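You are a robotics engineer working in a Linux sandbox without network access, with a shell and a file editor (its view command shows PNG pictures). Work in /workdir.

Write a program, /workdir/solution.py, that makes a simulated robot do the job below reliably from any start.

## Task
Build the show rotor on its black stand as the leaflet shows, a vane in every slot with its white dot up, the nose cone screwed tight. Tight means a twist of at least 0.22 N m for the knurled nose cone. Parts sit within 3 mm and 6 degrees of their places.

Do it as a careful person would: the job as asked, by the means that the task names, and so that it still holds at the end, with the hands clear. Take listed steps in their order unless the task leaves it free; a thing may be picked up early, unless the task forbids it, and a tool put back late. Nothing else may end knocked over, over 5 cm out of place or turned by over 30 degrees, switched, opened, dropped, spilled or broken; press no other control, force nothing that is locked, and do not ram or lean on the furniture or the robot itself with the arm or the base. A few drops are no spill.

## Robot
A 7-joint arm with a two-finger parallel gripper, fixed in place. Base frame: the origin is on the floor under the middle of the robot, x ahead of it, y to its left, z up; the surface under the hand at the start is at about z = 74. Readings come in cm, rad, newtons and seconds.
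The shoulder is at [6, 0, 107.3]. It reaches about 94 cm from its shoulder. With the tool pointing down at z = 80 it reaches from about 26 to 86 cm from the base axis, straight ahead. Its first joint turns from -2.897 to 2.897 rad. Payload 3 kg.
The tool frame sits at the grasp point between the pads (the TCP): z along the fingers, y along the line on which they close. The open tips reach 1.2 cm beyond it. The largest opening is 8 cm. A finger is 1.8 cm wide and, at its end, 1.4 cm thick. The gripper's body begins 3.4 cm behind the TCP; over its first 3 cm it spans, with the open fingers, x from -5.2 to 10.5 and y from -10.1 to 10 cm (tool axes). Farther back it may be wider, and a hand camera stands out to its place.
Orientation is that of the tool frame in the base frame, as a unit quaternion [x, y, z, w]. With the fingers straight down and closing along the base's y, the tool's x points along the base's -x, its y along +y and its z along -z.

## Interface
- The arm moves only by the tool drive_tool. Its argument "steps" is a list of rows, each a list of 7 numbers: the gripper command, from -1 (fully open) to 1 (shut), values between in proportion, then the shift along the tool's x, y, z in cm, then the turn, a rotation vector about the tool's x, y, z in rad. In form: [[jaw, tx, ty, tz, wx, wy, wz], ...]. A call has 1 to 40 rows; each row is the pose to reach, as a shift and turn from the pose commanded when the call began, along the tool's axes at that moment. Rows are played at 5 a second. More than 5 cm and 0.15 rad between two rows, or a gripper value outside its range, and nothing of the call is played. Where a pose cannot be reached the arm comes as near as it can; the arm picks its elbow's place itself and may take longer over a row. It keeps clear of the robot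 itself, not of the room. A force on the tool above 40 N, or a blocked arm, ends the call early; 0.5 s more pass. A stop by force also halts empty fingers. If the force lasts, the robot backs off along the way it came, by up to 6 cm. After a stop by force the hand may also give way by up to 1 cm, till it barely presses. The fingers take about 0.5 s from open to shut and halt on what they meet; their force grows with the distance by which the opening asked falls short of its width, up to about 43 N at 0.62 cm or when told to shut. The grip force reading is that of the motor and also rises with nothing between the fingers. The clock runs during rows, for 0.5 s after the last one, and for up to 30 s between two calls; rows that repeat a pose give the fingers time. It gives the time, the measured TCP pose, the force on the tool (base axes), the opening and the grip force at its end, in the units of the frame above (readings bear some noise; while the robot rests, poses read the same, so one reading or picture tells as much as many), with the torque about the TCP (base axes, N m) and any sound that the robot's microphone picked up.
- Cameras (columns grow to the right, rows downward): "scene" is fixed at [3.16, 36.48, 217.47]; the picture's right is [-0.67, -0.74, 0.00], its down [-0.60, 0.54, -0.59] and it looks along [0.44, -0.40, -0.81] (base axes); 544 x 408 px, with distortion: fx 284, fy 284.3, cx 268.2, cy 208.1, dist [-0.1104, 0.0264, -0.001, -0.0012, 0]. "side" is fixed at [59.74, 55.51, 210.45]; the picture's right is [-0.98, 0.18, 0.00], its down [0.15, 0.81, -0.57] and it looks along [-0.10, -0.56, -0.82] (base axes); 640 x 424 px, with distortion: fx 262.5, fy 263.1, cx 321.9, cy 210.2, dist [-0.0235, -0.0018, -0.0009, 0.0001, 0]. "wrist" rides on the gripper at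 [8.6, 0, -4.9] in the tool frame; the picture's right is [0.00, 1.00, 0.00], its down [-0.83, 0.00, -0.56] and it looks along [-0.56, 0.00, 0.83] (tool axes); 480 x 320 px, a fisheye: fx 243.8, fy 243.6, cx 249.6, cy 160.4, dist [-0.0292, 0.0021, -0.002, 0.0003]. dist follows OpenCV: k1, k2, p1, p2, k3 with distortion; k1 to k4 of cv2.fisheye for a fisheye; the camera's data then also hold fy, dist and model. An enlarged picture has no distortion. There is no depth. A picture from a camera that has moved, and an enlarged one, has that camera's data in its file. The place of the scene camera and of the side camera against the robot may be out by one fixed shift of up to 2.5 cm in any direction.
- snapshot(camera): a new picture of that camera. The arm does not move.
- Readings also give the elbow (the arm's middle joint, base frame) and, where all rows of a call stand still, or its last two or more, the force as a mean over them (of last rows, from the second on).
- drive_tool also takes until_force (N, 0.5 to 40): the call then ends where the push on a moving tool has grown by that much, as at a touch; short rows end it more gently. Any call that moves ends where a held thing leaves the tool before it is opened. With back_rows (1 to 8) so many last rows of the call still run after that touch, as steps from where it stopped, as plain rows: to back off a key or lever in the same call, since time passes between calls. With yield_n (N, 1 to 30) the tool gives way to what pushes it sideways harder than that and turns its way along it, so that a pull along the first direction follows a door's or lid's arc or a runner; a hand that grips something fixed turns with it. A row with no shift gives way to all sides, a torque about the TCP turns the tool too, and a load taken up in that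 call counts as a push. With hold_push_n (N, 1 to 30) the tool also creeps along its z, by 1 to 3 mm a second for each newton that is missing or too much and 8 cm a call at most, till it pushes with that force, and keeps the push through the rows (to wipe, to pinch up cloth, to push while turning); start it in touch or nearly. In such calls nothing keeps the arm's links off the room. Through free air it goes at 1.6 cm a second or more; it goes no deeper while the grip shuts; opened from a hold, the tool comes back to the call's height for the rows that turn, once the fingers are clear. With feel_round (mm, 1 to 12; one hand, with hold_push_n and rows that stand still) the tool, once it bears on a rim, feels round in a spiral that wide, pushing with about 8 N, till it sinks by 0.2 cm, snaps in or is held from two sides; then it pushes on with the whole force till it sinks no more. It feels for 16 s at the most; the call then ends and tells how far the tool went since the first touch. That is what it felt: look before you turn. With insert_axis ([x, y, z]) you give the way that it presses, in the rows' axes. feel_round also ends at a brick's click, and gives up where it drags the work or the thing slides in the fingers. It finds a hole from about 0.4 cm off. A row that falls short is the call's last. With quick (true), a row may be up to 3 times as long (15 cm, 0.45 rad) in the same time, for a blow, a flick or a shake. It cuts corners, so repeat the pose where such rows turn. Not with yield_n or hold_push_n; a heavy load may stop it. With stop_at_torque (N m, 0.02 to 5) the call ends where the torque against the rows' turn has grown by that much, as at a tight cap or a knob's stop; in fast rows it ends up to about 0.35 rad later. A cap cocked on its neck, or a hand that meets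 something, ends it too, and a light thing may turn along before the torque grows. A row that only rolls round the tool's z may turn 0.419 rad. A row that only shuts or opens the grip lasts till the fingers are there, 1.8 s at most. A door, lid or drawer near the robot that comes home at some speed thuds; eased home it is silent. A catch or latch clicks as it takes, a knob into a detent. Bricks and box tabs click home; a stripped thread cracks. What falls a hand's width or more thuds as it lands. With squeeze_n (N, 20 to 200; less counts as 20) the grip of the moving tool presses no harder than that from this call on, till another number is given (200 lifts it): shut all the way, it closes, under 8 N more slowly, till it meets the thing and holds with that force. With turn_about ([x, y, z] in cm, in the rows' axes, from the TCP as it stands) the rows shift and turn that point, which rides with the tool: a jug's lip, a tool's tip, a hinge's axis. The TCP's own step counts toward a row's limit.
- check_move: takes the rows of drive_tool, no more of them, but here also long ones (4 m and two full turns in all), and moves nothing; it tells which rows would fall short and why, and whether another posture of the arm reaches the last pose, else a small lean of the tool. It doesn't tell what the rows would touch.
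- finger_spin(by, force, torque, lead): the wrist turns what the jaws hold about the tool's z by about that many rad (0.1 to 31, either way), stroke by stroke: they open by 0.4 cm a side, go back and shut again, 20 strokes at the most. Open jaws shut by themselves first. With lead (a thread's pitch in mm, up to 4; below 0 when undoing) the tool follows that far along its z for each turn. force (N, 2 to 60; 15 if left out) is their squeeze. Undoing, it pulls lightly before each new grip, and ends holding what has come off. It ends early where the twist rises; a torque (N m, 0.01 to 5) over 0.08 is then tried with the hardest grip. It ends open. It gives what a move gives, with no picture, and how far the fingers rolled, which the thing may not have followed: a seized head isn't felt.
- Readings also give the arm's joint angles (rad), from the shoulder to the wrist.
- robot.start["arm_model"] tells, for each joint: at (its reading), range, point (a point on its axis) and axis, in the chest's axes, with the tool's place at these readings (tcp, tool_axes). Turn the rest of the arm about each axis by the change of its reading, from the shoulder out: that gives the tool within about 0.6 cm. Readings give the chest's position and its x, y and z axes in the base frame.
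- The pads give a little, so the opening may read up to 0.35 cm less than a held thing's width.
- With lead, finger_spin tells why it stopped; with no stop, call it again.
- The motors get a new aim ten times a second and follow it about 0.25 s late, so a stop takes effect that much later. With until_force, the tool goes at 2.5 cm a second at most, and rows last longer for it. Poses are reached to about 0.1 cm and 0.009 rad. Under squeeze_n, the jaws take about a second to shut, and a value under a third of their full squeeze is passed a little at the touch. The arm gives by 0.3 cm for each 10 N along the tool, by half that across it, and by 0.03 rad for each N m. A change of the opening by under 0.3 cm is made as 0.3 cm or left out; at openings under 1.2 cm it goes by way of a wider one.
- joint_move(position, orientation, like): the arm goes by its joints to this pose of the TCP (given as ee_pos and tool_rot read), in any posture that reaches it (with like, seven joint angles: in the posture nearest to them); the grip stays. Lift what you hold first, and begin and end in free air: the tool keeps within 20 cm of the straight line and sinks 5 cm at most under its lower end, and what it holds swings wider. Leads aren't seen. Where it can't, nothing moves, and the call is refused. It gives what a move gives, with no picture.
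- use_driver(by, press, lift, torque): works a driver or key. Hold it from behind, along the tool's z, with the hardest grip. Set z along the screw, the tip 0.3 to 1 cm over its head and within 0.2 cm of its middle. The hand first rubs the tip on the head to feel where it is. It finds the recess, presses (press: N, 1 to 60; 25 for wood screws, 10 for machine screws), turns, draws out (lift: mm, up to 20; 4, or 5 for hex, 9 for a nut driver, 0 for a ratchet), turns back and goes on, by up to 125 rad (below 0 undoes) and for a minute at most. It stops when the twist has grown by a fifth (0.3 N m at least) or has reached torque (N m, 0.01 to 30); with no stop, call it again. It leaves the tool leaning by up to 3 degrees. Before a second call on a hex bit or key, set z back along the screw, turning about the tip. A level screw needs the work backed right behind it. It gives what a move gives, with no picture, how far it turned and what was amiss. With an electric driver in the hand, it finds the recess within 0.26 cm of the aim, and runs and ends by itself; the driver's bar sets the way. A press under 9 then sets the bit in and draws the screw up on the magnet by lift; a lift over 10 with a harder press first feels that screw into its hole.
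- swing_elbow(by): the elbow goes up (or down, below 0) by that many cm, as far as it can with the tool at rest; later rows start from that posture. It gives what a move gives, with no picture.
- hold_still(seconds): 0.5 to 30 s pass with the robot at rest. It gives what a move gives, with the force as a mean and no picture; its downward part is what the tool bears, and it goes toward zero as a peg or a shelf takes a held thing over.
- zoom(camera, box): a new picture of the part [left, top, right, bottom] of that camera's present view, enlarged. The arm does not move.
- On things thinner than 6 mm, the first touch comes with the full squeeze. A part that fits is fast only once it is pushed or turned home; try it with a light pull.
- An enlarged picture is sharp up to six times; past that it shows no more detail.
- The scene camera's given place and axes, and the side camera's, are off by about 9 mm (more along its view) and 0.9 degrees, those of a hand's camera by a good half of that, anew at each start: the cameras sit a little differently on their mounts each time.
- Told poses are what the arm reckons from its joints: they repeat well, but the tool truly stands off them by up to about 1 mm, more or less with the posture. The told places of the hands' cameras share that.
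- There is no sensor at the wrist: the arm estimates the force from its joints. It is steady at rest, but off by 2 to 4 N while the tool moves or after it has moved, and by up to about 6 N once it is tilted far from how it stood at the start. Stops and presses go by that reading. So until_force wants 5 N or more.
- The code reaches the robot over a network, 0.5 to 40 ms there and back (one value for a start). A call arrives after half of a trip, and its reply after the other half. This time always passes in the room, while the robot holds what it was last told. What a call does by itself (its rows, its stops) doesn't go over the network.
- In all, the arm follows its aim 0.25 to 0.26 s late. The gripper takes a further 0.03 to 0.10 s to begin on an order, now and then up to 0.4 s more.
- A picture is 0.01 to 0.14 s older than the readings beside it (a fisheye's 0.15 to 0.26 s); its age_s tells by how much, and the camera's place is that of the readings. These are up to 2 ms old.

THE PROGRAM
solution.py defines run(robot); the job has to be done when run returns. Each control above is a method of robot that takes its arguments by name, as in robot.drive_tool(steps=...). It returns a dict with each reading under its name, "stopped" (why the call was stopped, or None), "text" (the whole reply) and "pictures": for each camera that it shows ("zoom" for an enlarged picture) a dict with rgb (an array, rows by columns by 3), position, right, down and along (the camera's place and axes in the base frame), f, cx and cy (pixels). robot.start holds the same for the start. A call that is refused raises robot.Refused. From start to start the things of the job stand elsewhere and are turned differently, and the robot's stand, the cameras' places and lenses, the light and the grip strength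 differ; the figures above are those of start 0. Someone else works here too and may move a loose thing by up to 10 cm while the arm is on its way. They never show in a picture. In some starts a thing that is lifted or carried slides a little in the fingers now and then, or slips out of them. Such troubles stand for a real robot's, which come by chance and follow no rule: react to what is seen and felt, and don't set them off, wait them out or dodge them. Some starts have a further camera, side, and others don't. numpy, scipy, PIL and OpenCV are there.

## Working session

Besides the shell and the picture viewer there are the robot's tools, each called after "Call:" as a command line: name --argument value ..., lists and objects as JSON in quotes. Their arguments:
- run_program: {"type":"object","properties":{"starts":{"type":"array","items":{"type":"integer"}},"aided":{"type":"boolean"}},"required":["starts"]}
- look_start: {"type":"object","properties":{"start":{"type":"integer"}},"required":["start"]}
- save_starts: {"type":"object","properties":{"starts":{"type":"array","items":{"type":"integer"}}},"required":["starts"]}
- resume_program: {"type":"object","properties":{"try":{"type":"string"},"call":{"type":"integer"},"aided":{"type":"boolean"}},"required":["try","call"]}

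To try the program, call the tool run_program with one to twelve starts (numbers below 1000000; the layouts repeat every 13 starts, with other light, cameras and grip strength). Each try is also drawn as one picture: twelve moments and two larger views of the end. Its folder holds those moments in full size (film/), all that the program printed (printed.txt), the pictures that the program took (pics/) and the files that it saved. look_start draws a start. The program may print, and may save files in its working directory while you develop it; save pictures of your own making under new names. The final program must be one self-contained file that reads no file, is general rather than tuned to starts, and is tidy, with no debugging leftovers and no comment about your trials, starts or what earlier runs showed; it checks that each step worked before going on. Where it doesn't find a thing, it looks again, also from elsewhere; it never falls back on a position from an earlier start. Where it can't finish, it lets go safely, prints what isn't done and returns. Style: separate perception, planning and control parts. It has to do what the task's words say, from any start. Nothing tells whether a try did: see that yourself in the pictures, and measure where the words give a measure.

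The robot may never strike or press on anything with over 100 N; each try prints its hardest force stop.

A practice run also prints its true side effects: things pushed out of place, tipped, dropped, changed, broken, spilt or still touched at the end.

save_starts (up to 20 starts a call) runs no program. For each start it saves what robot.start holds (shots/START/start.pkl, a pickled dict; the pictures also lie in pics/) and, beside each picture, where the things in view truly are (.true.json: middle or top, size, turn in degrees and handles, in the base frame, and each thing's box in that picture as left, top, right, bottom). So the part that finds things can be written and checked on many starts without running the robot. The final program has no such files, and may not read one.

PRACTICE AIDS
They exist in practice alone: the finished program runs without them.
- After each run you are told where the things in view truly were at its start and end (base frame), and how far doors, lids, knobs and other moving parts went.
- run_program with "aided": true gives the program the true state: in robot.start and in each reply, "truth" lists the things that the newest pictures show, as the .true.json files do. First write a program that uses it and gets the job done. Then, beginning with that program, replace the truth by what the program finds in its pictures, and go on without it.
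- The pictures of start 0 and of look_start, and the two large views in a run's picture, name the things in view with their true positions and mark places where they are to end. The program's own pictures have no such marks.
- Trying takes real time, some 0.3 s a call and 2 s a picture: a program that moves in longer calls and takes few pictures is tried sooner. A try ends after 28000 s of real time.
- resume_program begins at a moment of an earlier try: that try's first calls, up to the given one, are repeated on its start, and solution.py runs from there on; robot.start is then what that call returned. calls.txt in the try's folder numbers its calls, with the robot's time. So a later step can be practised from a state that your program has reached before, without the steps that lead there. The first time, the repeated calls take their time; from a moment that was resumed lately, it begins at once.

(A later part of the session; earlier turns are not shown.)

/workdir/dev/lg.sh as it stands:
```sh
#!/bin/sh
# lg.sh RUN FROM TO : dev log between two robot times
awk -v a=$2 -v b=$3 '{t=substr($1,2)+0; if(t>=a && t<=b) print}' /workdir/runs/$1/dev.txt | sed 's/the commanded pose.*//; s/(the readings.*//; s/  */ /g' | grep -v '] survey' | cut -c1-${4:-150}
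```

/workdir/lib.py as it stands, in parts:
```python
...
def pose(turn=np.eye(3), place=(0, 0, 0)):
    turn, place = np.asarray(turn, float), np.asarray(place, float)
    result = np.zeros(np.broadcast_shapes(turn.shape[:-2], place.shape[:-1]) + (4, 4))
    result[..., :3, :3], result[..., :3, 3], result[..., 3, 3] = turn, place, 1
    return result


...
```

```bash
cd /workdir && f(){ grep -vE ' grip |lined up|MOUNTED [0-9]+ yes|screw' runs/$1/dev.txt | sed 's/the commanded pose.*//; s/(the readings.*//; s/  */ /g; s/ l([0-9].*//' | cut -c1-150; }; f 020_start2
```

```text
[22] cal 57.61 16.10 73.85 -0.2 -0.0 90.4
[22] survey #11 v(64,51) v(68,-13) v(67,19) v(55,-4) v(64,-24) v(75,48) v(57,26) v(54,7) v(71,10) v(63,-3) p(43,11) d(50,45) c(47,-15)
[22] truth rotor vane [54.4 6.7 75.2] tilt 1 r 9.9 err 0.2
[22] truth rotor vane [67. 18.6 75.2] tilt 1 r 9.7 err 0.3
[22] truth rotor vane [64.8 51.4 74.9] tilt 90 r 36.0 err 0.4
[22] truth rotor vane [56.6 26.2 75.2] tilt 1 r 10.2 err 0.2
[22] truth rotor vane [ 67.7 -12.5 75.5] tilt 21 r 30.3 err 0.2
[43] #12 inspect vane True 51.82 8.46 73.90 0.8 1.5 -33.1 sup 0.76
[52] FLUNG at [57.2 6.8] r 9.3 h 15.4
[52] !! #13 flung <persist advance make_room pick> 0.72
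[58] #14 MOUNTED 1 NO sup 0.15>0.17(13)
[76] !! #19 a viewpoint is out of reach <persist take_stock face_rotor travel> 
[84] survey #23 v(65,51) v(67,19) v(57,26) v(64,-24) v(68,-13) v(55,-4) v(75,47) v(71,10) v(35,-1) v(63,-4) p(43,11) d(50,45) c(47,-15)
[84] truth rotor vane [35.2 -1.2 75.1] tilt 178 r 28.3 err 0.1
[84] truth rotor vane [67. 18.6 75.2] tilt 1 r 9.7 err 0.3
[84] truth rotor vane [64.8 51.4 74.9] tilt 90 r 36.0 err 0.3
[84] truth rotor vane [56.6 26.2 75.2] tilt 1 r 10.2 err 0.3
[84] truth rotor vane [ 67.7 -12.5 75.5] tilt 21 r 30.3 err 0.2
[118] #24 inspect vane True 53.56 26.35 74.01 0.6 1.4 -4.8 sup 0.73
[118] grasp cost 2.4
[125] set down
[140] #27 inspect vane True 69.71 16.91 73.96 -0.0 1.7 147.6 sup 0.77
[146] set down
[155] line stopped in row 9: the force on the tool changed by off [ 0.02 -0.02 0.06 -0. 0. 0. ] F [-0.6 -0.5 2. ] T [0.12, -0.17, 0.09] q [-0.08 0.38 
[164] #30 inspect disc True 49.99 44.69 73.87 -0.0 0.3 105.9 sup 0.81>0.83(6)
[180] line stopped in row 18: the force on the tool changed b off [ 0.01 0.05 0.06 0. -0. -0. ] F [-0.9 -0.6 -0.8] T [0.14, -0.24, 0.11] q [ 0.29 0.4 
[188] #36 inspect vane True 71.11 13.20 73.93 0.1 1.6 -89.6 sup 0.79
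[188] grasp cost 2.3
[215] #43 inspect vane True 54.64 -6.90 73.89 -0.0 1.3 94.4 sup 0.79
[219] line stopped in row 7: the force on the tool passed its off [-0.01 0.01 -0.01 -0. 0. 0. ] F [-0.1 0. 1.1] T [0.11, -0.04, 0.02] q [-0.02 0.5 -0.
[220] !! #43 the fingers met something <pick pick descend> 
[224] #44 MOUNTED 3 NO sup 0.18>0.20(13)
[239] !! #49 a viewpoint is out of reach <persist take_stock face_rotor travel> 
[247] survey #53 v(65,51) v(43,31) v(64,-24) v(68,-13) v(55,-4) v(75,47) v(42,31) v(46,-4) v(64,-4) p(43,11) c(47,-15)
[247] truth rotor vane [35.2 -1.2 75.1] tilt 178 r 28.3 err 10.7
[247] truth rotor vane [64.8 51.4 74.9] tilt 90 r 36.0 err 0.3
[247] truth rotor vane [ 67.7 -12.5 75.5] tilt 21 r 30.3 err 0.2
[282] #54 inspect vane True 54.57 -6.85 73.77 0.3 0.8 94.1 sup 0.70
[310] #61 inspect vane True 65.60 -5.82 74.36 -0.0 2.4 135.5 sup 0.75
[334] #68 inspect vane True 40.09 29.21 73.94 0.2 1.4 39.7 sup 0.71
[351] line stopped in row 4: the force on the tool changed by off [ 0.01 0.01 1.72 -0. 0. 0. ] F [-1. -1. 0.9] T [0.11, -0.12, -0.04] q [ 0.25 0.26 0.
[361] line stopped in row 4: the force on the tool changed by off [ 0.03 0.01 1.77 -0. 0. -0. ] F [-5.8 -2.5 6.9] T [0.15, -0.36, -0.07] q [ 0.24 0.26
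[372] line stopped in row 8: the force on the tool changed by off [-0.02 -0. 0.11 0. -0. -0. ] F [-1.4 -1. 2.3] T [0.11, -0.18, 0.1] q [ 0.31 0.31 -0.
[381] #85 inspect vane False 39.98 29.32 73.60 1.2 1.0 39.0 sup 0.06>0.08(25)
[381] !! #85 the vane is not where it was <pick approach inspect> 
[387] #86 MOUNTED 6 NO sup 0.21>0.27(13)
[402] !! #91 a viewpoint is out of reach <persist take_stock face_rotor travel> 
[411] survey #95 v(64,51) v(64,-24) v(68,-13) v(75,47) v(46,-4) v(36,-1) p(43,11) c(47,-15)
[411] truth rotor vane [35.2 -1.2 75.1] tilt 178 r 28.3 err 0.4
[411] truth rotor vane [64.8 51.4 74.9] tilt 90 r 36.0 err 0.4
[411] truth rotor vane [ 67.7 -12.5 75.5] tilt 22 r 30.3 err 0.2
[446] #96 inspect vane True 42.58 -2.41 73.93 0.3 1.6 -20.2 sup 0.77
[473] #103 inspect vane True 34.68 1.77 75.45 180.0 -2.4 -77.5 sup 0.51>0.75(20)
[473] grasp cost 5.0
[480] #104 inspect vane True 34.55 1.94 76.17 179.9 1.9 -77.6 sup 0.76
[480] grasp cost 4.0
[489] FLUNG at [56.2 5.2] r 11.0 h 14.0
[489] !! #105 flung <advance mount fetch pick> 0.77
[496] #106 MOUNTED 7 NO sup 0.16>0.18(13)
[511] !! #111 a viewpoint is out of reach <persist take_stock face_rotor travel> 
[520] survey #115 v(64,51) v(64,-24) v(68,-13) v(51,4) v(75,47) p(43,11) c(47,-15)
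[520] truth rotor vane [50.8 3.9 75.1] tilt 178 r 14.0 err 0.3
[520] truth rotor vane [64.8 51.4 74.9] tilt 90 r 36.0 err 0.4
[520] truth rotor vane [ 67.7 -12.5 75.5] tilt 22 r 30.3 err 0.3
[554] #116 inspect vane True 50.62 6.96 76.34 -179.9 2.1 -84.8 sup 0.46>0.76(3)
[554] grasp cost 8.3
[565] FLUNG at [53. 10.1] r 7.5 h 15.2
[565] !! #117 flung <advance mount fetch pick> 0.78
[571] #118 MOUNTED 7 NO sup 0.12>0.17(13)
[604] survey #128 v(64,51) v(43,3) v(43,3) v(64,-24) v(68,-13) p(43,11) c(47,-15)
[604] truth rotor vane [43. 3.3 74.9] tilt 90 r 19.4 err 0.1
[604] truth rotor vane [75.3 47.5 75.2] tilt 1 r 36.0 err 11.5
[604] truth rotor vane [64.8 51.4 74.9] tilt 90 r 36.0 err 0.4
[604] truth rotor vane [ 67.7 -12.5 75.5] tilt 22 r 30.3 err 0.2
[645] #129 inspect vane True 45.05 0.57 74.99 92.4 3.4 151.7 sup 0.52>0.66(25)
[645] #130 inspect plate True 43.27 10.83 73.96 0.5 0.2 1.8 sup 0.81
[645] grasp cost 7.9
[655] set down
[666] line stopped in row 9: the force on the tool changed by off [ 0.09 -0. 0.06 0. 0. 0. ] F [-0.9 -0.8 2.6] T [0.15, -0.33, -0.03] q [ 0.56 0.51 0.
[675] #133 inspect vane False 46.28 2.93 74.78 -89.5 4.8 154.2 sup 0.13>0.15(26)
[675] !! #133 the vane is not where it was <pick approach inspect> 
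[684] #134 MOUNTED 7 NO sup 0.20>0.22(13)
[713] survey #146 v(64,51) v(64,-24) v(68,-12) v(75,47) v(43,31) p(43,11) c(47,-15)
[713] truth rotor vane [42.9 31.1 74.9] tilt 90 r 21.0 err 0.6
[713] truth rotor vane [64.8 51.4 74.9] tilt 90 r 36.0 err 0.4
[713] truth rotor vane [ 67.7 -12.5 75.5] tilt 22 r 30.3 err 0.2
[750] #147 inspect plate True 43.39 10.94 73.82 -0.1 0.9 2.1 sup 0.81
[750] grasp cost 1.5
[757] set down
[780] #150 inspect vane True 42.38 27.75 74.87 -89.4 2.9 61.8 sup 0.76
[780] grasp cost 4.1
[789] FLUNG at [45.3 29.8] r 18.4 h 13.7
[789] !! #151 flung <advance mount fetch pick> 0.78
[796] #152 MOUNTED 7 NO sup 0.16>0.19(13)
[811] !! #157 a viewpoint is out of reach <persist take_stock face_rotor travel> 
[822] survey #163 v(47,24) v(64,51) v(64,-24) v(68,-13) v(75,47) p(44,-0) c(47,-15)
[822] truth rotor vane [47.3 23.9 74.9] tilt 90 r 12.9 err 0.2
[822] truth rotor vane [64.8 51.4 74.9] tilt 90 r 36.0 err 0.4
[822] truth rotor vane [ 67.7 -12.5 75.5] tilt 22 r 30.3 err 0.2
[857] #164 inspect vane True 44.41 22.23 74.87 90.8 1.1 52.9 sup 0.79
[857] grasp cost 8.6
[864] set down
[878] #167 inspect vane True 40.02 28.98 74.92 90.5 2.0 60.0 sup 0.77
[878] grasp cost 5.4
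[885] set down
[897] #170 inspect vane True 40.12 29.02 75.05 90.4 1.9 60.7 sup 0.76
[897] grasp cost 5.4
[903] set down
[909] line stopped in row 9: the force on the tool changed by off [-0. -0.05 0.1 -0. 0. -0. ] F [-2.3 -0.7 1.7] T [0.08, -0.31, -0.05] q [ 0.55 0.54 0
[916] #173 inspect vane True 39.97 29.08 75.02 90.5 2.0 57.5 sup 0.76
[916] grasp cost 5.4
[922] set down
[935] #176 inspect vane True 39.97 29.13 75.04 90.5 2.0 57.0 sup 0.76
[935] grasp cost 5.4
[941] set down
[954] #179 inspect vane True 39.98 29.09 74.95 90.5 1.9 58.5 sup 0.76
[954] grasp cost 5.4
[960] set down
[972] #182 inspect vane True 40.06 28.92 74.93 90.5 2.0 60.5 sup 0.76
[972] grasp cost 5.4
[978] set down
[983] line stopped in row 9: the force on the tool changed by off [-0. 0.01 0.09 -0.01 0. 0. ] F [-1.4 0.3 2.7] T [0.06, -0.24, 0.06] q [ 0.56 0.53 0.
[986] !! #184 the vane cannot be taken the right way <persist advance mount fetch> 
[993] #185 MOUNTED 7 NO sup 0.12>0.14(14)
[1028] survey #197 v(65,51) v(68,-13) v(64,-24) v(75,48) v(43,31) p(44,-0) c(56,19)
[1028] truth rotor vane [42.8 31. 74.9] tilt 90 r 21.0 err 0.2
[1028] truth rotor vane [64.8 51.4 74.9] tilt 90 r 36.0 err 0.3
[1028] truth rotor vane [ 67.7 -12.5 75.5] tilt 22 r 30.3 err 0.3
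[1028] truth knurled nose cone [ 46.7 -14.8 76.1] tilt 0 r 32.8 err 35.9
[1063] #198 inspect cone False 58.06 17.99 85.62 -144.8 -70.2 123.9 sup 0.27>0.68(57)
[1063] !! #198 the nose cone is not where it was <pick approach inspect> 
[1072] #199 MOUNTED 7 NO sup 0.18>0.26(13)
[1101] survey #211 v(65,51) v(64,-24) v(68,-12) v(75,47) v(43,31) p(44,-0) c(62,15)
[1101] truth rotor vane [42.8 31. 74.9] tilt 90 r 21.0 err 0.7
[1101] truth rotor vane [64.8 51.4 74.9] tilt 90 r 36.0 err 0.3
[1101] truth rotor vane [ 67.7 -12.5 75.5] tilt 22 r 30.3 err 0.4
[1101] truth knurled nose cone [ 46.7 -14.8 76.1] tilt 0 r 32.8 err 34.5
[1135] #212 inspect cone False 61.68 12.70 85.31 -99.9 15.2 -15.5 sup 0.17>0.66(57)
[1135] !! #212 the nose cone is not where it was <pick approach inspect> 
[1143] #213 MOUNTED 7 NO sup 0.14>0.21(14)
[1158] !! #218 a viewpoint is out of reach <persist take_stock face_rotor travel> 
[1166] survey #222 v(65,51) v(64,-24) v(68,-13) v(75,47) v(43,31) p(44,-0) c(47,-15)
[1166] truth rotor vane [42.8 31. 74.9] tilt 90 r 21.0 err 0.2
[1166] truth rotor vane [64.8 51.4 74.9] tilt 90 r 36.0 err 0.3
[1166] truth rotor vane [ 67.7 -12.5 75.5] tilt 22 r 30.3 err 0.2
[1204] #223 inspect vane True 40.07 28.97 75.00 90.4 1.8 60.8 sup 0.76
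[1204] grasp cost 5.4
[1210] set down
[1216] line stopped in row 9: the force on the tool changed by off [ 0.04 0.02 0.1 0. -0. 0. ] F [-1.7 0.1 1.5] T [-0.03, -0.2, 0.04] q [ 0.56 0.53 0.
[1223] #226 inspect vane True 39.97 29.15 74.97 90.5 1.9 57.3 sup 0.77
[1223] grasp cost 5.4
[1229] set down
[1240] #229 inspect vane True 40.12 29.03 74.96 90.5 1.9 60.4 sup 0.77
[1240] grasp cost 5.4
[1247] set down
[1251] line stopped in row 9: the force on the tool changed by off [ 0.05 -0. 0.07 -0. 0. -0. ] F [-0.9 0.1 2.5] T [-0.04, -0.24, -0.01] q [ 0.56 0.54
[1258] #232 inspect vane True 40.08 28.96 75.05 90.5 2.0 60.6 sup 0.76
[1258] grasp cost 5.4
[1264] set down
[1276] #235 inspect vane True 40.06 29.01 74.85 90.5 2.1 60.4 sup 0.76
[1276] grasp cost 5.4
[1282] set down
[1293] #238 inspect vane True 39.87 29.09 75.03 90.5 2.0 60.2 sup 0.77
[1293] grasp cost 5.4
[1299] set down
[1304] line stopped in row 9: the force on the tool changed by off [-0.01 -0.05 0.1 -0. 0. -0. ] F [-1.7 -0.6 2.1] T [0.2, -0.34, 0.0] q [ 0.56 0.53 0
[1306] !! #240 the vane cannot be taken the right way <persist advance mount fetch> 
[1314] #241 MOUNTED 7 NO sup 0.13>0.15(14)
[1346] survey #251 v(64,51) v(64,-24) v(68,-13) v(75,47) v(43,31) p(44,-0) c(47,-15)
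[1346] truth rotor vane [42.8 31. 74.9] tilt 90 r 21.0 err 0.2
[1346] truth rotor vane [64.8 51.4 74.9] tilt 90 r 36.0 err 0.4
[1346] truth rotor vane [ 67.7 -12.5 75.5] tilt 22 r 30.3 err 0.2
[1384] #252 inspect vane True 40.10 28.96 74.95 90.5 2.0 60.3 sup 0.77
[1384] grasp cost 5.4
[1390] set down
[1394] line stopped in row 9: the force on the tool changed by off [ 0. -0.01 0.07 0. -0. -0. ] F [-0.2 -0.9 0.9] T [0.15, -0.18, 0.06] q [ 0.56 0.53 
[1401] #255 inspect vane True 40.11 28.99 75.03 90.5 1.9 60.7 sup 0.77
[1401] grasp cost 5.4
[1408] set down
[1420] #258 inspect vane True 40.11 28.99 74.98 90.4 1.9 62.0 sup 0.76
[1420] grasp cost 5.4
[1427] set down
[1432] line stopped in row 9: the force on the tool changed by off [ 0.05 -0.03 0.09 0. 0.01 0. ] F [-1.8 -0.2 1.4] T [0.05, -0.19, 0.06] q [ 0.56 0.5
[1439] #261 inspect vane True 40.11 28.95 74.89 90.5 2.1 60.7 sup 0.76
[1439] grasp cost 5.4
[1445] set down
[1450] line stopped in row 9: the force on the tool changed by off [ 0.05 0.03 0.06 -0. 0. 0. ] F [-1.4 0.2 1.1] T [0.08, -0.23, 0.04] q [ 0.56 0.54 0
[1457] #264 inspect vane True 40.13 29.01 74.95 90.5 2.0 60.7 sup 0.77
[1457] grasp cost 5.4
[1464] set down
[1469] line stopped in row 9: the force on the tool changed by off [ 0.02 0.06 0.06 -0. -0. 0. ] F [-1. 0.3 1.4] T [0.0, -0.27, 0.06] q [ 0.56 0.54 0.
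[1476] #267 inspect vane True 40.13 29.04 75.08 90.4 2.0 60.8 sup 0.76
[1476] grasp cost 5.4
[1482] set down
[1491] !! #269 the vane cannot be taken the right way <persist advance mount fetch> 
[1496] #270 MOUNTED 7 NO sup 0.19>0.27(13)
[1528] survey #282 v(68,-13) v(64,51) v(64,-24) v(75,47) v(43,32) p(44,-0) c(47,-15)
[1528] truth rotor vane [42.8 31. 74.9] tilt 90 r 21.0 err 0.8
[1528] truth rotor vane [64.8 51.4 74.9] tilt 90 r 36.0 err 0.4
[1528] truth rotor vane [ 67.7 -12.5 75.5] tilt 22 r 30.3 err 0.5
[1565] #283 inspect vane True 40.04 29.08 74.99 90.6 2.1 57.7 sup 0.68>0.76(2)
[1565] grasp cost 5.4
[1572] set down
[1577] line stopped in row 9: the force on the tool changed by off [ 0.03 -0.08 0.1 -0. 0.01 -0. ] F [-1.6 -0.4 3.1] T [0.14, -0.2, -0.07] q [ 0.56 0.
[1584] #286 inspect vane True 40.09 28.92 75.05 90.6 2.0 60.0 sup 0.76
[1584] grasp cost 5.4
[1590] set down
[1597] line stopped in row 9: the force on the tool changed by off [ 0.09 -0.06 0.11 -0. -0. 0. ] F [-1.9 -0.3 1.3] T [0.05, -0.22, 0.01] q [ 0.55 0.5
[1603] #289 inspect vane True 40.10 28.99 75.00 90.5 1.9 57.6 sup 0.76
[1603] grasp cost 5.4
[1610] set down
[1621] #292 inspect vane True 40.17 29.02 75.01 90.4 1.9 60.6 sup 0.76
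[1621] grasp cost 5.4
[1627] set down
[1638] #295 inspect vane True 40.15 28.95 74.99 90.4 1.8 60.5 sup 0.76
[1638] grasp cost 5.4
[1644] set down
[1656] #298 inspect vane True 40.19 28.99 74.98 90.5 1.9 60.5 sup 0.77
[1656] grasp cost 5.4
[1663] set down
[1671] !! #300 the vane cannot be taken the right way <persist advance mount fetch> 
[1677] #301 MOUNTED 7 NO sup 0.15>0.22(14)
[1693] !! #306 a viewpoint is out of reach <persist take_stock face_rotor travel> 
[1705] survey #312 v(68,-13) v(64,51) v(64,-24) v(75,47) v(43,31) p(44,-0) c(47,-15)
[1705] truth rotor vane [42.8 31. 74.9] tilt 90 r 21.0 err 0.4
[1705] truth rotor vane [64.8 51.4 74.9] tilt 90 r 36.0 err 0.5
[1705] truth rotor vane [ 67.7 -12.5 75.5] tilt 22 r 30.3 err 0.5
[1743] #313 inspect vane True 40.05 28.96 74.93 90.5 2.0 61.2 sup 0.76
[1743] grasp cost 5.4
[1749] set down
[1761] #316 inspect vane True 39.87 29.11 75.00 90.4 1.8 59.2 sup 0.76
[1761] grasp cost 5.4
[1768] set down
[1779] #319 inspect vane True 40.04 28.99 74.90 90.5 2.0 60.5 sup 0.76
[1779] grasp cost 5.4
[1786] set down
[1791] line stopped in row 9: the force on the tool changed by off [ 0.02 -0.02 0.11 -0. -0. -0. ] F [-0.4 0.6 2.5] T [-0.01, -0.04, 0.22] q [ 0.56 0.
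[1797] #322 inspect vane True 40.09 29.02 75.01 90.4 2.0 60.6 sup 0.76
[1797] grasp cost 5.4
[1804] set down
[1815] #325 inspect vane True 40.10 28.93 74.99 90.4 1.9 60.5 sup 0.77
[1815] grasp cost 5.4
[1822] set down
[1835] #328 inspect vane True 39.94 30.27 73.92 -0.4 1.3 24.0 sup 0.37>0.77(2)
[1855] line stopped in row 8: the force on the tool changed by off [-0.02 -0.09 0.06 -0. -0. -0. ] F [-1.5 -0.5 1.3] T [-0.07, -0.31, 0.03] q [0.16 0.
[1863] #335 inspect vane True 65.97 -15.22 74.23 20.8 -0.8 65.2 sup 0.42>0.70(2)
[1863] grasp cost 3.6
[1870] #336 inspect vane True 66.02 -15.02 74.24 21.9 -0.9 64.0 sup 0.74
[1870] grasp cost 2.7
[1887] line stopped in row 9: the force on the tool changed by off [-0.02 -0. 0.13 0. 0. 0. ] F [-1.3 0.6 1.9] T [-0.07, -0.24, 0.17] q [0.09 0.48 0.0
[1895] #342 inspect vane True 76.36 50.55 73.83 1.6 2.0 -108.9 sup 0.62>0.64(31)
[1904] #343 inspect vane True 76.31 50.59 73.90 0.2 1.6 -108.1 sup 0.74
[1907] #344 inspect vane True 76.35 50.37 73.29 0.7 -1.4 -108.7 sup 0.52>0.70(20)
[1936] #350 inspect vane True 66.78 48.59 75.03 90.1 3.1 143.2 sup 0.77
[1936] grasp cost 8.4
[1943] set down
[1960] #353 inspect vane True 41.33 34.28 75.04 90.4 2.1 -38.9 sup 0.75
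[1960] grasp cost 4.2
[1966] set down
[1969] REFUSED it found no way there; nothing moved from [ 0.41 0.22 0.1 2.62 -0.88 -0.17 0.51] to [ 0.98 0.33 0. 2.29 -1.03 1.1 -0.55]
[1982] #356 inspect vane True 40.11 29.52 73.89 0.1 0.9 41.7 sup 0.39>0.75(2)
[2005] #362 inspect vane True 63.27 -26.99 73.89 -0.1 1.5 82.9 sup 0.78
[2029] #368 inspect plate True 44.46 -0.30 73.91 -0.3 0.2 1.7 sup 0.81
[2038] FLUNG at [53.1 8.4] r 8.9 h 16.0
[2038] !! #369 flung <advance mount fetch pick> 0.84
[2044] #370 MOUNTED 12 NO sup 0.31>0.34(13)
[2062] !! #375 a viewpoint is out of reach <persist take_stock face_rotor travel> 
[2070] survey #379 p(49,6) c(47,-15)
[2070] truth locking plate [49.2 6.6 75. ] tilt 0 r 12.7 err 0.3
[2105] #380 inspect plate True 49.20 6.53 73.79 0.3 -0.3 1.0 sup 0.79
[2110] line stopped in row 13: the force on the tool changed b off [-0.01 -0.01 0.06 -0. 0. -0. ] F [-3. -1.4 0.6] T [0.21, -0.39, 0.15] q [ 0.54 0.46
[2112] !! #380 the fingers met something <pick pick descend> 
[2115] #381 MOUNTED 12 NO sup 0.30>0.35(13)
[2150] survey #391 p(49,6) c(47,-15)
[2150] truth locking plate [49.2 6.6 75. ] tilt 0 r 12.7 err 0.2
[2185] #392 inspect plate True 49.13 6.53 73.80 -0.2 0.3 -4.2 sup 0.83
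[2185] grasp cost 1.8
[2195] set down
[2210] #395 inspect plate True 42.62 31.29 73.80 -0.1 0.3 50.9 sup 0.76
[2234] #401 inspect cone True 46.97 -14.83 73.97 -0.2 -0.4 3.1 sup 0.75
[2244] FLUNG at [54.6 12. ] r 5.1 h 13.7
[2244] !! #402 flung <advance mount fetch pick> 0.72
[2251] #403 MOUNTED 13 NO sup 0.09>0.71(6)
[2251] #403 MOUNTED 13 NO sup 0.09>0.71(15)
[2268] !! #408 a viewpoint is out of reach <persist take_stock face_rotor travel> 
[2276] survey #412 c(54,-4)
[2310] #413 inspect cone True 53.93 -3.96 73.92 -0.4 -0.5 -2.1 sup 0.79
[2324] line stopped in row 5: the force on the tool changed by off [-0.1 -0.01 0.75 -0. 0. -0. ] F [-5.3 -2.5 1.1] T [0.02, -0.32, 0.22] q [ 0.25 0.32
```

```bash
cd /workdir && cat > dev/f.sh <<'E'
#!/bin/sh
# f.sh RUN : the unusual lines of a dev log
grep -vE ' grip |lined up|MOUNTED [0-9]+ |screw|viewpoint is out|inspect .* True .* sup [0-9.]*$|set down|grasp cost|line stopped .* off \[ *-?0\.[01]?[0-9]? +-?0\.[01]?[0-9]? +-?0\.[01]?[0-9]? ' /workdir/runs/$1/dev.txt | awk '/truth/{e=$NF+0; k=$2$3$4$5$6$7; if(seen[k]++ && e<1.5) next; if($1==t0 && e<1.5) next} /cal /{t0=$1} {print}' | sed 's/the commanded pose.*//; s/(the readings.*//; s/  */ /g; s/ l([0-9].*//; s/stopped in row//; s/the force on the tool//; s/ T \[.*//; s/truth rotor/T/' | cut -c1-130
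E
chmod +x dev/f.sh; dev/f.sh 020_start4; dev/f.sh 020_start6; dev/lg.sh 020_start2 330 375; dev/lg.sh 020_start2 876 905
```

```text
[25] cal 57.56 20.90 74.01 -0.2 0.1 90.1
[25] survey #11 v(63,24) v(76,55) v(74,39) v(75,25) v(75,10) v(55,0) v(73,1) v(66,-16) v(61,-5) v(65,36) p(56,35) d(50,55) c(48,22
[57] FLUNG at [48.2 19.5] r 9.4 h 15.4
[57] !! #13 flung <persist advance make_room pick> 0.79
[90] survey #23 v(63,24) v(70,5) v(74,39) v(76,55) v(75,10) v(75,25) v(55,0) v(73,1) v(66,-16) v(61,-5) p(56,35) d(50,55) c(47,22)
[90] T vane [65.2 36.8 75.6] tilt 1 r 17.6 err 9.5
[90] truth knurled nose cone [47.3 22.5 76.1] tilt 0 r 10.4 err 0.2
[168] #30 inspect disc True 49.79 55.27 74.14 -0.1 -0.2 -8.4 sup 0.79>0.79(6)
[229] #42 inspect vane False 72.37 5.88 76.18 12.4 -13.4 -164.9 sup 0.23>0.29(26)
[229] !! #42 the vane is not where it was <pick approach inspect> 
[262] survey #52 v(41,36) v(74,39) v(76,56) v(75,10) v(55,0) v(66,-16) v(73,1) v(61,-5) v(41,36) p(56,35) c(37,24)
[262] T vane [65.2 36.8 75.6] tilt 1 r 17.6 err 9.5
[323] #56 inspect vane True 40.23 3.69 74.19 0.4 1.5 41.3 sup 0.67>0.70(2)
[392] #74 inspect vane False 38.48 34.01 73.98 1.6 0.0 37.8 sup 0.06>0.06(25)
[392] !! #74 the vane is not where it was <pick approach inspect> 
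[421] survey #84 v(75,39) v(76,56) v(73,1) v(66,-16) v(61,-5) v(65,36) p(56,35) c(60,19)
[421] truth knurled nose cone [36.5 24. 76.1] tilt 0 r 21.3 err 25.5
[456] #85 inspect cone False 59.94 18.89 82.82 -4.5 -0.8 0.8 sup 0.29>0.67(57)
[456] !! #85 the nose cone is not where it was <pick approach inspect> 
[499] survey #96 v(76,56) v(74,39) v(66,-16) v(73,1) v(61,-5) v(65,36) p(56,35) c(57,21)
[499] truth knurled nose cone [36.5 24. 76.1] tilt 0 r 21.3 err 22.8
[538] #97 inspect cone False 57.58 20.75 82.33 -0.4 -2.7 1.9 sup 0.31>0.72(57)
[538] !! #97 the nose cone is not where it was <pick approach inspect> 
[577] survey #110 v(74,39) v(73,1) v(75,56) v(66,-16) v(66,36) v(61,-5) p(56,35) c(36,24)
[647] FLUNG at [58.6 10.2] r 10.7 h 14.0
[647] !! #115 flung <advance mount fetch pick> 0.69
[679] survey #127 v(58,-6) v(74,39) v(75,55) v(73,1) v(66,-16) v(61,-5) p(56,35) c(36,24)
[679] T vane [58.1 -6.2 74.9] tilt 90 r 27.1 err 0.2
[679] T vane [61. -4.9 75.4] tilt 23 r 26.0 err 0.4
[725] FLUNG at [67.3 27.8] r 12.0 h 15.2
[725] !! #129 flung <advance mount fetch pick> 0.36>0.77(3)
[767] survey #142 v(75,17) v(58,-6) v(76,56) v(73,1) v(61,-5) v(66,-16) p(56,35) c(37,24)
[767] T vane [74.6 17.1 74.9] tilt 90 r 17.5 err 0.5
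[802] #143 inspect vane True 71.15 17.12 75.19 -90.6 3.6 -24.4 sup 0.49>0.77(3)
[855] FLUNG at [45.1 6.6] r 18.9 h 13.7
[855] !! #150 flung <advance mount fetch pick> 0.69
[927] survey #167 v(58,-6) v(36,-10) v(76,56) v(73,1) v(61,-5) v(66,-16) p(56,35) c(81,41)
[927] T vane [36.5 -9.3 74.9] tilt 90 r 36.8 err 0.4
[927] truth knurled nose cone [36.5 24. 76.1] tilt 0 r 21.3 err 47.6
[998] line  2:  changed by off [ 0.06 0.03 3.97 0. -0. 0. ] F [-1.1 -0.8 1.3]
[1005] #178 inspect vane True 31.37 24.47 75.18 90.1 2.5 63.6 sup 0.20>0.81(2)
[1012] line  5:  changed by off [ 0.86 -0.43 0.91 0. 0. 0. ] F [-0.1 -0.5 0.4]
[1013] !! #179 the fingers met something <pick pick descend> 
[1040] survey #189 v(58,-6) v(34,27) v(36,-10) v(76,56) v(66,-16) p(56,35) c(62,17)
[1040] T vane [33.8 26.9 74.9] tilt 90 r 24.5 err 0.3
[1040] truth knurled nose cone [36.5 24.1 76.1] tilt 0 r 21.3 err 27.9
[1073] #190 inspect cone False 61.93 16.68 83.06 1.8 -3.2 -5.1 sup 0.19>0.63(57)
[1073] !! #190 the nose cone is not where it was <pick approach inspect> 
[1116] survey #201 v(58,-7) v(34,27) v(36,-10) v(76,56) v(66,-16) p(56,35) c(58,18)
[1116] truth knurled nose cone [36.5 24.1 76.1] tilt 0 r 21.3 err 23.6
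[1152] #202 inspect cone False 57.30 18.23 82.67 8.4 9.3 -1.3 sup 0.38>0.66(57)
[1152] !! #202 the nose cone is not where it was <pick approach inspect> 
[1190] survey #215 v(58,-6) v(34,27) v(36,-9) v(75,56) v(66,-16) p(56,35) c(36,24)
[1259] FLUNG at [50.7 16.8] r 8.0 h 13.9
[1259] !! #221 flung <advance mount fetch pick> 0.71
[1294] survey #233 v(58,-6) v(36,-9) v(49,14) v(76,56) v(66,-16) p(56,35) c(36,24)
[1294] T vane [49.3 14.4 74.9] tilt 90 r 10.5 err 0.1
[1373] #240 inspect vane True 41.01 4.97 74.14 0.1 1.1 -4.9 sup 0.48>0.73(2)
[1425] #249 inspect vane True 40.80 5.00 74.12 0.4 1.2 -5.6 sup 0.61>0.74(2)
[1454] #255 inspect vane True 36.63 -6.00 75.28 -89.2 4.2 -113.5 sup 0.53>0.76(6)
[1462] REFUSED it found no way there; nothing moved from [-0.32 0.32 -0.01 2.39 0.07 1.26 0.03] to [ 0.03 0.23 0. 2.65 1.17 0.52 -
[1480] #258 inspect vane True 40.79 4.22 74.16 0.3 1.4 -3.8 sup 0.65>0.75(2)
[1609] FLUNG at [55.3 29.4] r 8.7 h 14.3
[1609] !! #281 flung <advance mount fetch pick> 0.72
[1641] survey #291 p(58,34) c(37,24)
[1641] truth locking plate [57.9 34.3 75. ] tilt 0 r 13.4 err 0.3
[1736] line  6:  changed by off [ 0.03 0.06 0.68 -0. -0. 0. ] F [-2.5 -0.5 2.6]
[23] cal 57.51 15.99 73.94 -0.2 0.0 90.1
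[23] survey #11 v(68,18) v(33,8) v(54,29) v(82,43) v(56,-14) v(69,10) v(66,28) v(44,-23) v(46,23) v(67,49) p(47,7) d(53,43) c(42,-
[45] #12 inspect vane True 69.33 27.56 74.58 -0.1 1.5 178.9 sup 0.64>0.69(20)
[58] FLUNG at [60.8 25.9] r 10.4 h 15.4
[58] !! #13 flung <persist advance make_room pick> 0.71
[93] survey #23 v(63,25) v(68,18) v(82,43) v(54,29) v(46,23) v(67,48) v(69,10) v(33,8) v(56,-14) v(44,-23) p(47,7) d(53,43) c(42,-
[93] T vane [63.3 25.4 75.1] tilt 178 r 11.1 err 0.1
[129] #25 inspect vane True 66.77 12.98 74.06 0.6 0.8 -51.7 sup 0.62>0.83(2)
[150] #28 inspect vane True 65.93 23.82 76.47 -179.0 2.3 149.2 sup 0.61>0.79(2)
[172] line  9:  changed by off [ 0.04 0.02 0.28 0. -0. 0. ] F [0. 0.7 2.8]
[177] #31 inspect disc True 53.26 42.79 74.04 -0.2 -0.5 46.3 sup 0.79>0.81(6)
[255] #50 inspect vane True 57.02 30.22 74.12 0.1 1.8 -170.9 sup 0.63>0.68(25)
[341] #63 inspect vane True 48.93 37.74 75.05 89.9 1.2 -15.8 sup 0.63>0.79(2)
[366] #67 inspect vane True 48.45 34.94 74.09 0.5 1.0 17.4 sup 0.33>0.75(2)
[452] FLUNG at [56.5 18.8] r 3.0 h 14.2
[452] !! #84 flung <advance mount fetch pick> 0.66
[481] survey #94 v(51,30) v(82,43) v(56,-14) v(44,-23) v(68,49) p(47,7) c(42,-13)
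[481] T vane [51. 30.5 74.9] tilt 90 r 15.9 err 0.3
[598] FLUNG at [44.8 29.7] r 18.7 h 13.7
[598] !! #108 flung <advance mount fetch pick> 0.24>0.71(4)
[640] survey #119 v(41,31) v(82,43) v(44,-23) v(56,-14) v(68,49) p(47,7) c(42,-13)
[640] T vane [41.4 31.6 74.9] tilt 90 r 22.4 err 0.2
[715] FLUNG at [54. 23.2] r 8.0 h 13.9
[715] !! #130 flung <advance mount fetch pick> 0.62>0.69(3)
[752] survey #143 v(54,26) v(65,30) v(81,43) v(56,-14) v(67,48) p(47,7) c(42,-13)
[752] T vane [54. 25.6 74.9] tilt 90 r 10.2 err 0.1
[752] T vane [ 44.2 -22.9 75.2] tilt 1 r 41.1 err 14.6
[820] #147 inspect vane False 63.68 29.34 88.05 -117.6 51.8 -9.4 sup 0.13>0.19(25)
[820] !! #147 the vane is not where it was <pick approach inspect> 
[852] survey #159 v(43,31) v(81,43) v(43,31) v(56,-14) v(67,48) p(47,7) c(42,-13)
[852] T vane [42.9 30.9 75.1] tilt 178 r 20.9 err 0.1
[852] T vane [ 44.2 -22.9 75.2] tilt 1 r 41.1 err 14.6
[887] #160 inspect vane True 40.49 28.88 76.56 179.3 2.0 41.3 sup 0.49>0.80(26)
[919] #164 inspect vane True 33.37 18.59 74.95 88.5 4.4 20.5 sup 0.44>0.71(2)
[926] #165 inspect vane True 34.28 16.24 75.16 -90.0 3.8 21.3 sup 0.51>0.79(3)
[986] #176 inspect vane False 40.50 29.00 76.03 -177.5 0.8 40.4 sup 0.13>0.15(25)
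[986] !! #176 the vane is not where it was <pick approach inspect> 
[1016] survey #186 v(82,43) v(67,48) v(56,-14) v(44,-23) p(47,7) c(42,-13)
[1198] FLUNG at [51.6 9.6] r 8.7 h 14.3
[1198] !! #219 flung <advance mount fetch pick> 0.76
[1231] survey #229 p(49,4) c(42,-13)
[1276] line  5:  changed by off [ 0.07 0.02 0.86 0. -0. 0. ] F [-0.9 1. -0.2]
[334] #68 inspect vane True 40.09 29.21 73.94 0.2 1.4 39.7 sup 0.71
[340] #69 grip 3.92 -0.09 1.52 -13.0 -8.2 179.7 w 0.45 sup 0.69 z 7.37
[346] #70 grip 3.92 -0.09 1.53 -12.7 -7.8 179.4 w 0.45 sup 0.74 z 10.05
[348] #71 grip 3.92 -0.10 1.55 -12.5 -7.5 179.2 w 0.45 sup 0.77 z 7.92
[349] #72 grip 3.92 -0.10 1.55 -12.4 -7.6 179.2 w 0.45 sup 0.76 z 7.67
[349] lined up: base 0.76 corr [ 0.02 -0.03 -0.21 0. -0. -0. ] q [ 0.2 0.2 0. 2.5 -0.8 0.3 -2.4]
[351] line stopped in row 4: the force on the tool changed by off [ 0.01 0.01 1.72 -0. 0. 0. ] F [-1. -1. 0.9] T [0.11, -0.12, -0.04] q [ 0.25 0.26 0.
[351] #73 grip 3.94 -0.10 1.53 -12.3 -7.5 179.1 w 0.45 sup 0.75 z 6.96
[353] #74 grip 3.92 -0.10 1.54 -12.6 -7.5 179.2 w 0.45 sup 0.75 z 9.47
[356] #75 grip 3.92 -0.09 1.53 -12.6 -7.6 179.3 w 0.45 sup 0.74 z 10.03
[357] #76 grip 3.92 -0.10 1.55 -12.5 -7.4 179.1 w 0.45 sup 0.77 z 7.92
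[360] #77 grip 3.91 -0.10 1.55 -12.4 -7.4 179.1 w 0.45 sup 0.76 z 7.70
[360] lined up: base 0.79 corr [-0. 0.02 -0.23 0. -0. -0. ] q [ 0.2 0.2 0. 2.5 -0.8 0.3 -2.4]
[361] line stopped in row 4: the force on the tool changed by off [ 0.03 0.01 1.77 -0. 0. -0. ] F [-5.8 -2.5 6.9] T [0.15, -0.36, -0.07] q [ 0.24 0.26
[361] #78 grip 3.91 -0.10 1.54 -12.4 -7.0 179.2 w 0.45 sup 0.75 z 7.02
[363] #79 grip 3.92 -0.09 1.53 -12.6 -6.9 179.2 w 0.45 sup 0.73 z 9.53
[366] #80 grip 3.92 -0.09 1.53 -12.6 -7.1 179.2 w 0.45 sup 0.73 z 10.03
[367] #81 grip 3.92 -0.10 1.54 -12.7 -6.9 179.0 w 0.45 sup 0.76 z 7.96
[370] #82 grip 3.92 -0.10 1.54 -12.6 -6.9 179.0 w 0.45 sup 0.77 z 7.67
[370] lined up: base 0.79 corr [ 0.05 0.05 -0.19 0.01 0. -0.01] q [ 0.3 0.2 -0. 2.5 -0.7 0.3 -2.5]
[372] line stopped in row 8: the force on the tool changed by off [-0.02 -0. 0.11 0. -0. -0. ] F [-1.4 -1. 2.3] T [0.11, -0.18, 0.1] q [ 0.31 0.31 -0.
[372] #83 grip 3.95 -0.10 1.51 -13.9 -6.4 178.7 w 0.45 sup 0.72 z 5.37
[375] #84 MOUNTED 5 yes sup 0.72
[878] #167 inspect vane True 40.02 28.98 74.92 90.5 2.0 60.0 sup 0.77
[878] grasp cost 5.4
[885] #168 grip 3.19 0.67 1.33 -28.9 -63.7 -62.5 w 6.58 sup 0.49>0.75(2) z 8.15
[885] set down
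[887] #169 grip 3.19 0.67 1.33 -28.9 -63.7 -62.5 w 6.58 sup 0.75 z 5.01
[897] #170 inspect vane True 40.12 29.02 75.05 90.4 1.9 60.7 sup 0.76
[897] grasp cost 5.4
[903] #171 grip 3.19 0.68 1.35 -20.5 -63.5 -70.5 w 6.58 sup 0.69 z 8.02
[903] set down
```

```bash
cd /workdir && cat dev/pv.py; python3 dev/pv.py 020_start2 72 73 78 82 103 344
```

```text
"""pv.py RUN:no... : pictures with the best fits drawn (suffix r: raw)"""
from dv import *
ims=[]; args=[]; run=None
for a in sys.argv[1:]:
    if 'start' in a: run=a; D,L=load(run)
    else: args.append((run,D,L,a))
for run,D,L,n in args:
    raw=n.endswith('r'); n=int(n.rstrip('r')); v=L[n]; best={}
    for f in D.get('fits',[]):
        if f[1]==[v.no%len(L)] and f[4]>best.get(f[0],(0,))[0]: best[f[0]]=(f[4],f[3])
    o=overlay(v,[] if raw else [(SH[k],b[1]) for k,b in best.items()],size=480 if len(args)<=6 else 380)
    cv2.putText(o,f'{run.split("start")[1]}#{v.no} '+' '.join(f'{k} {b[0]:.2f}' for k,b in best.items()),(5,18),0,.55,(0,255,255),2); ims.append(o)
sheet(ims,min(len(ims),3 if len(args)<=6 else 4))
```

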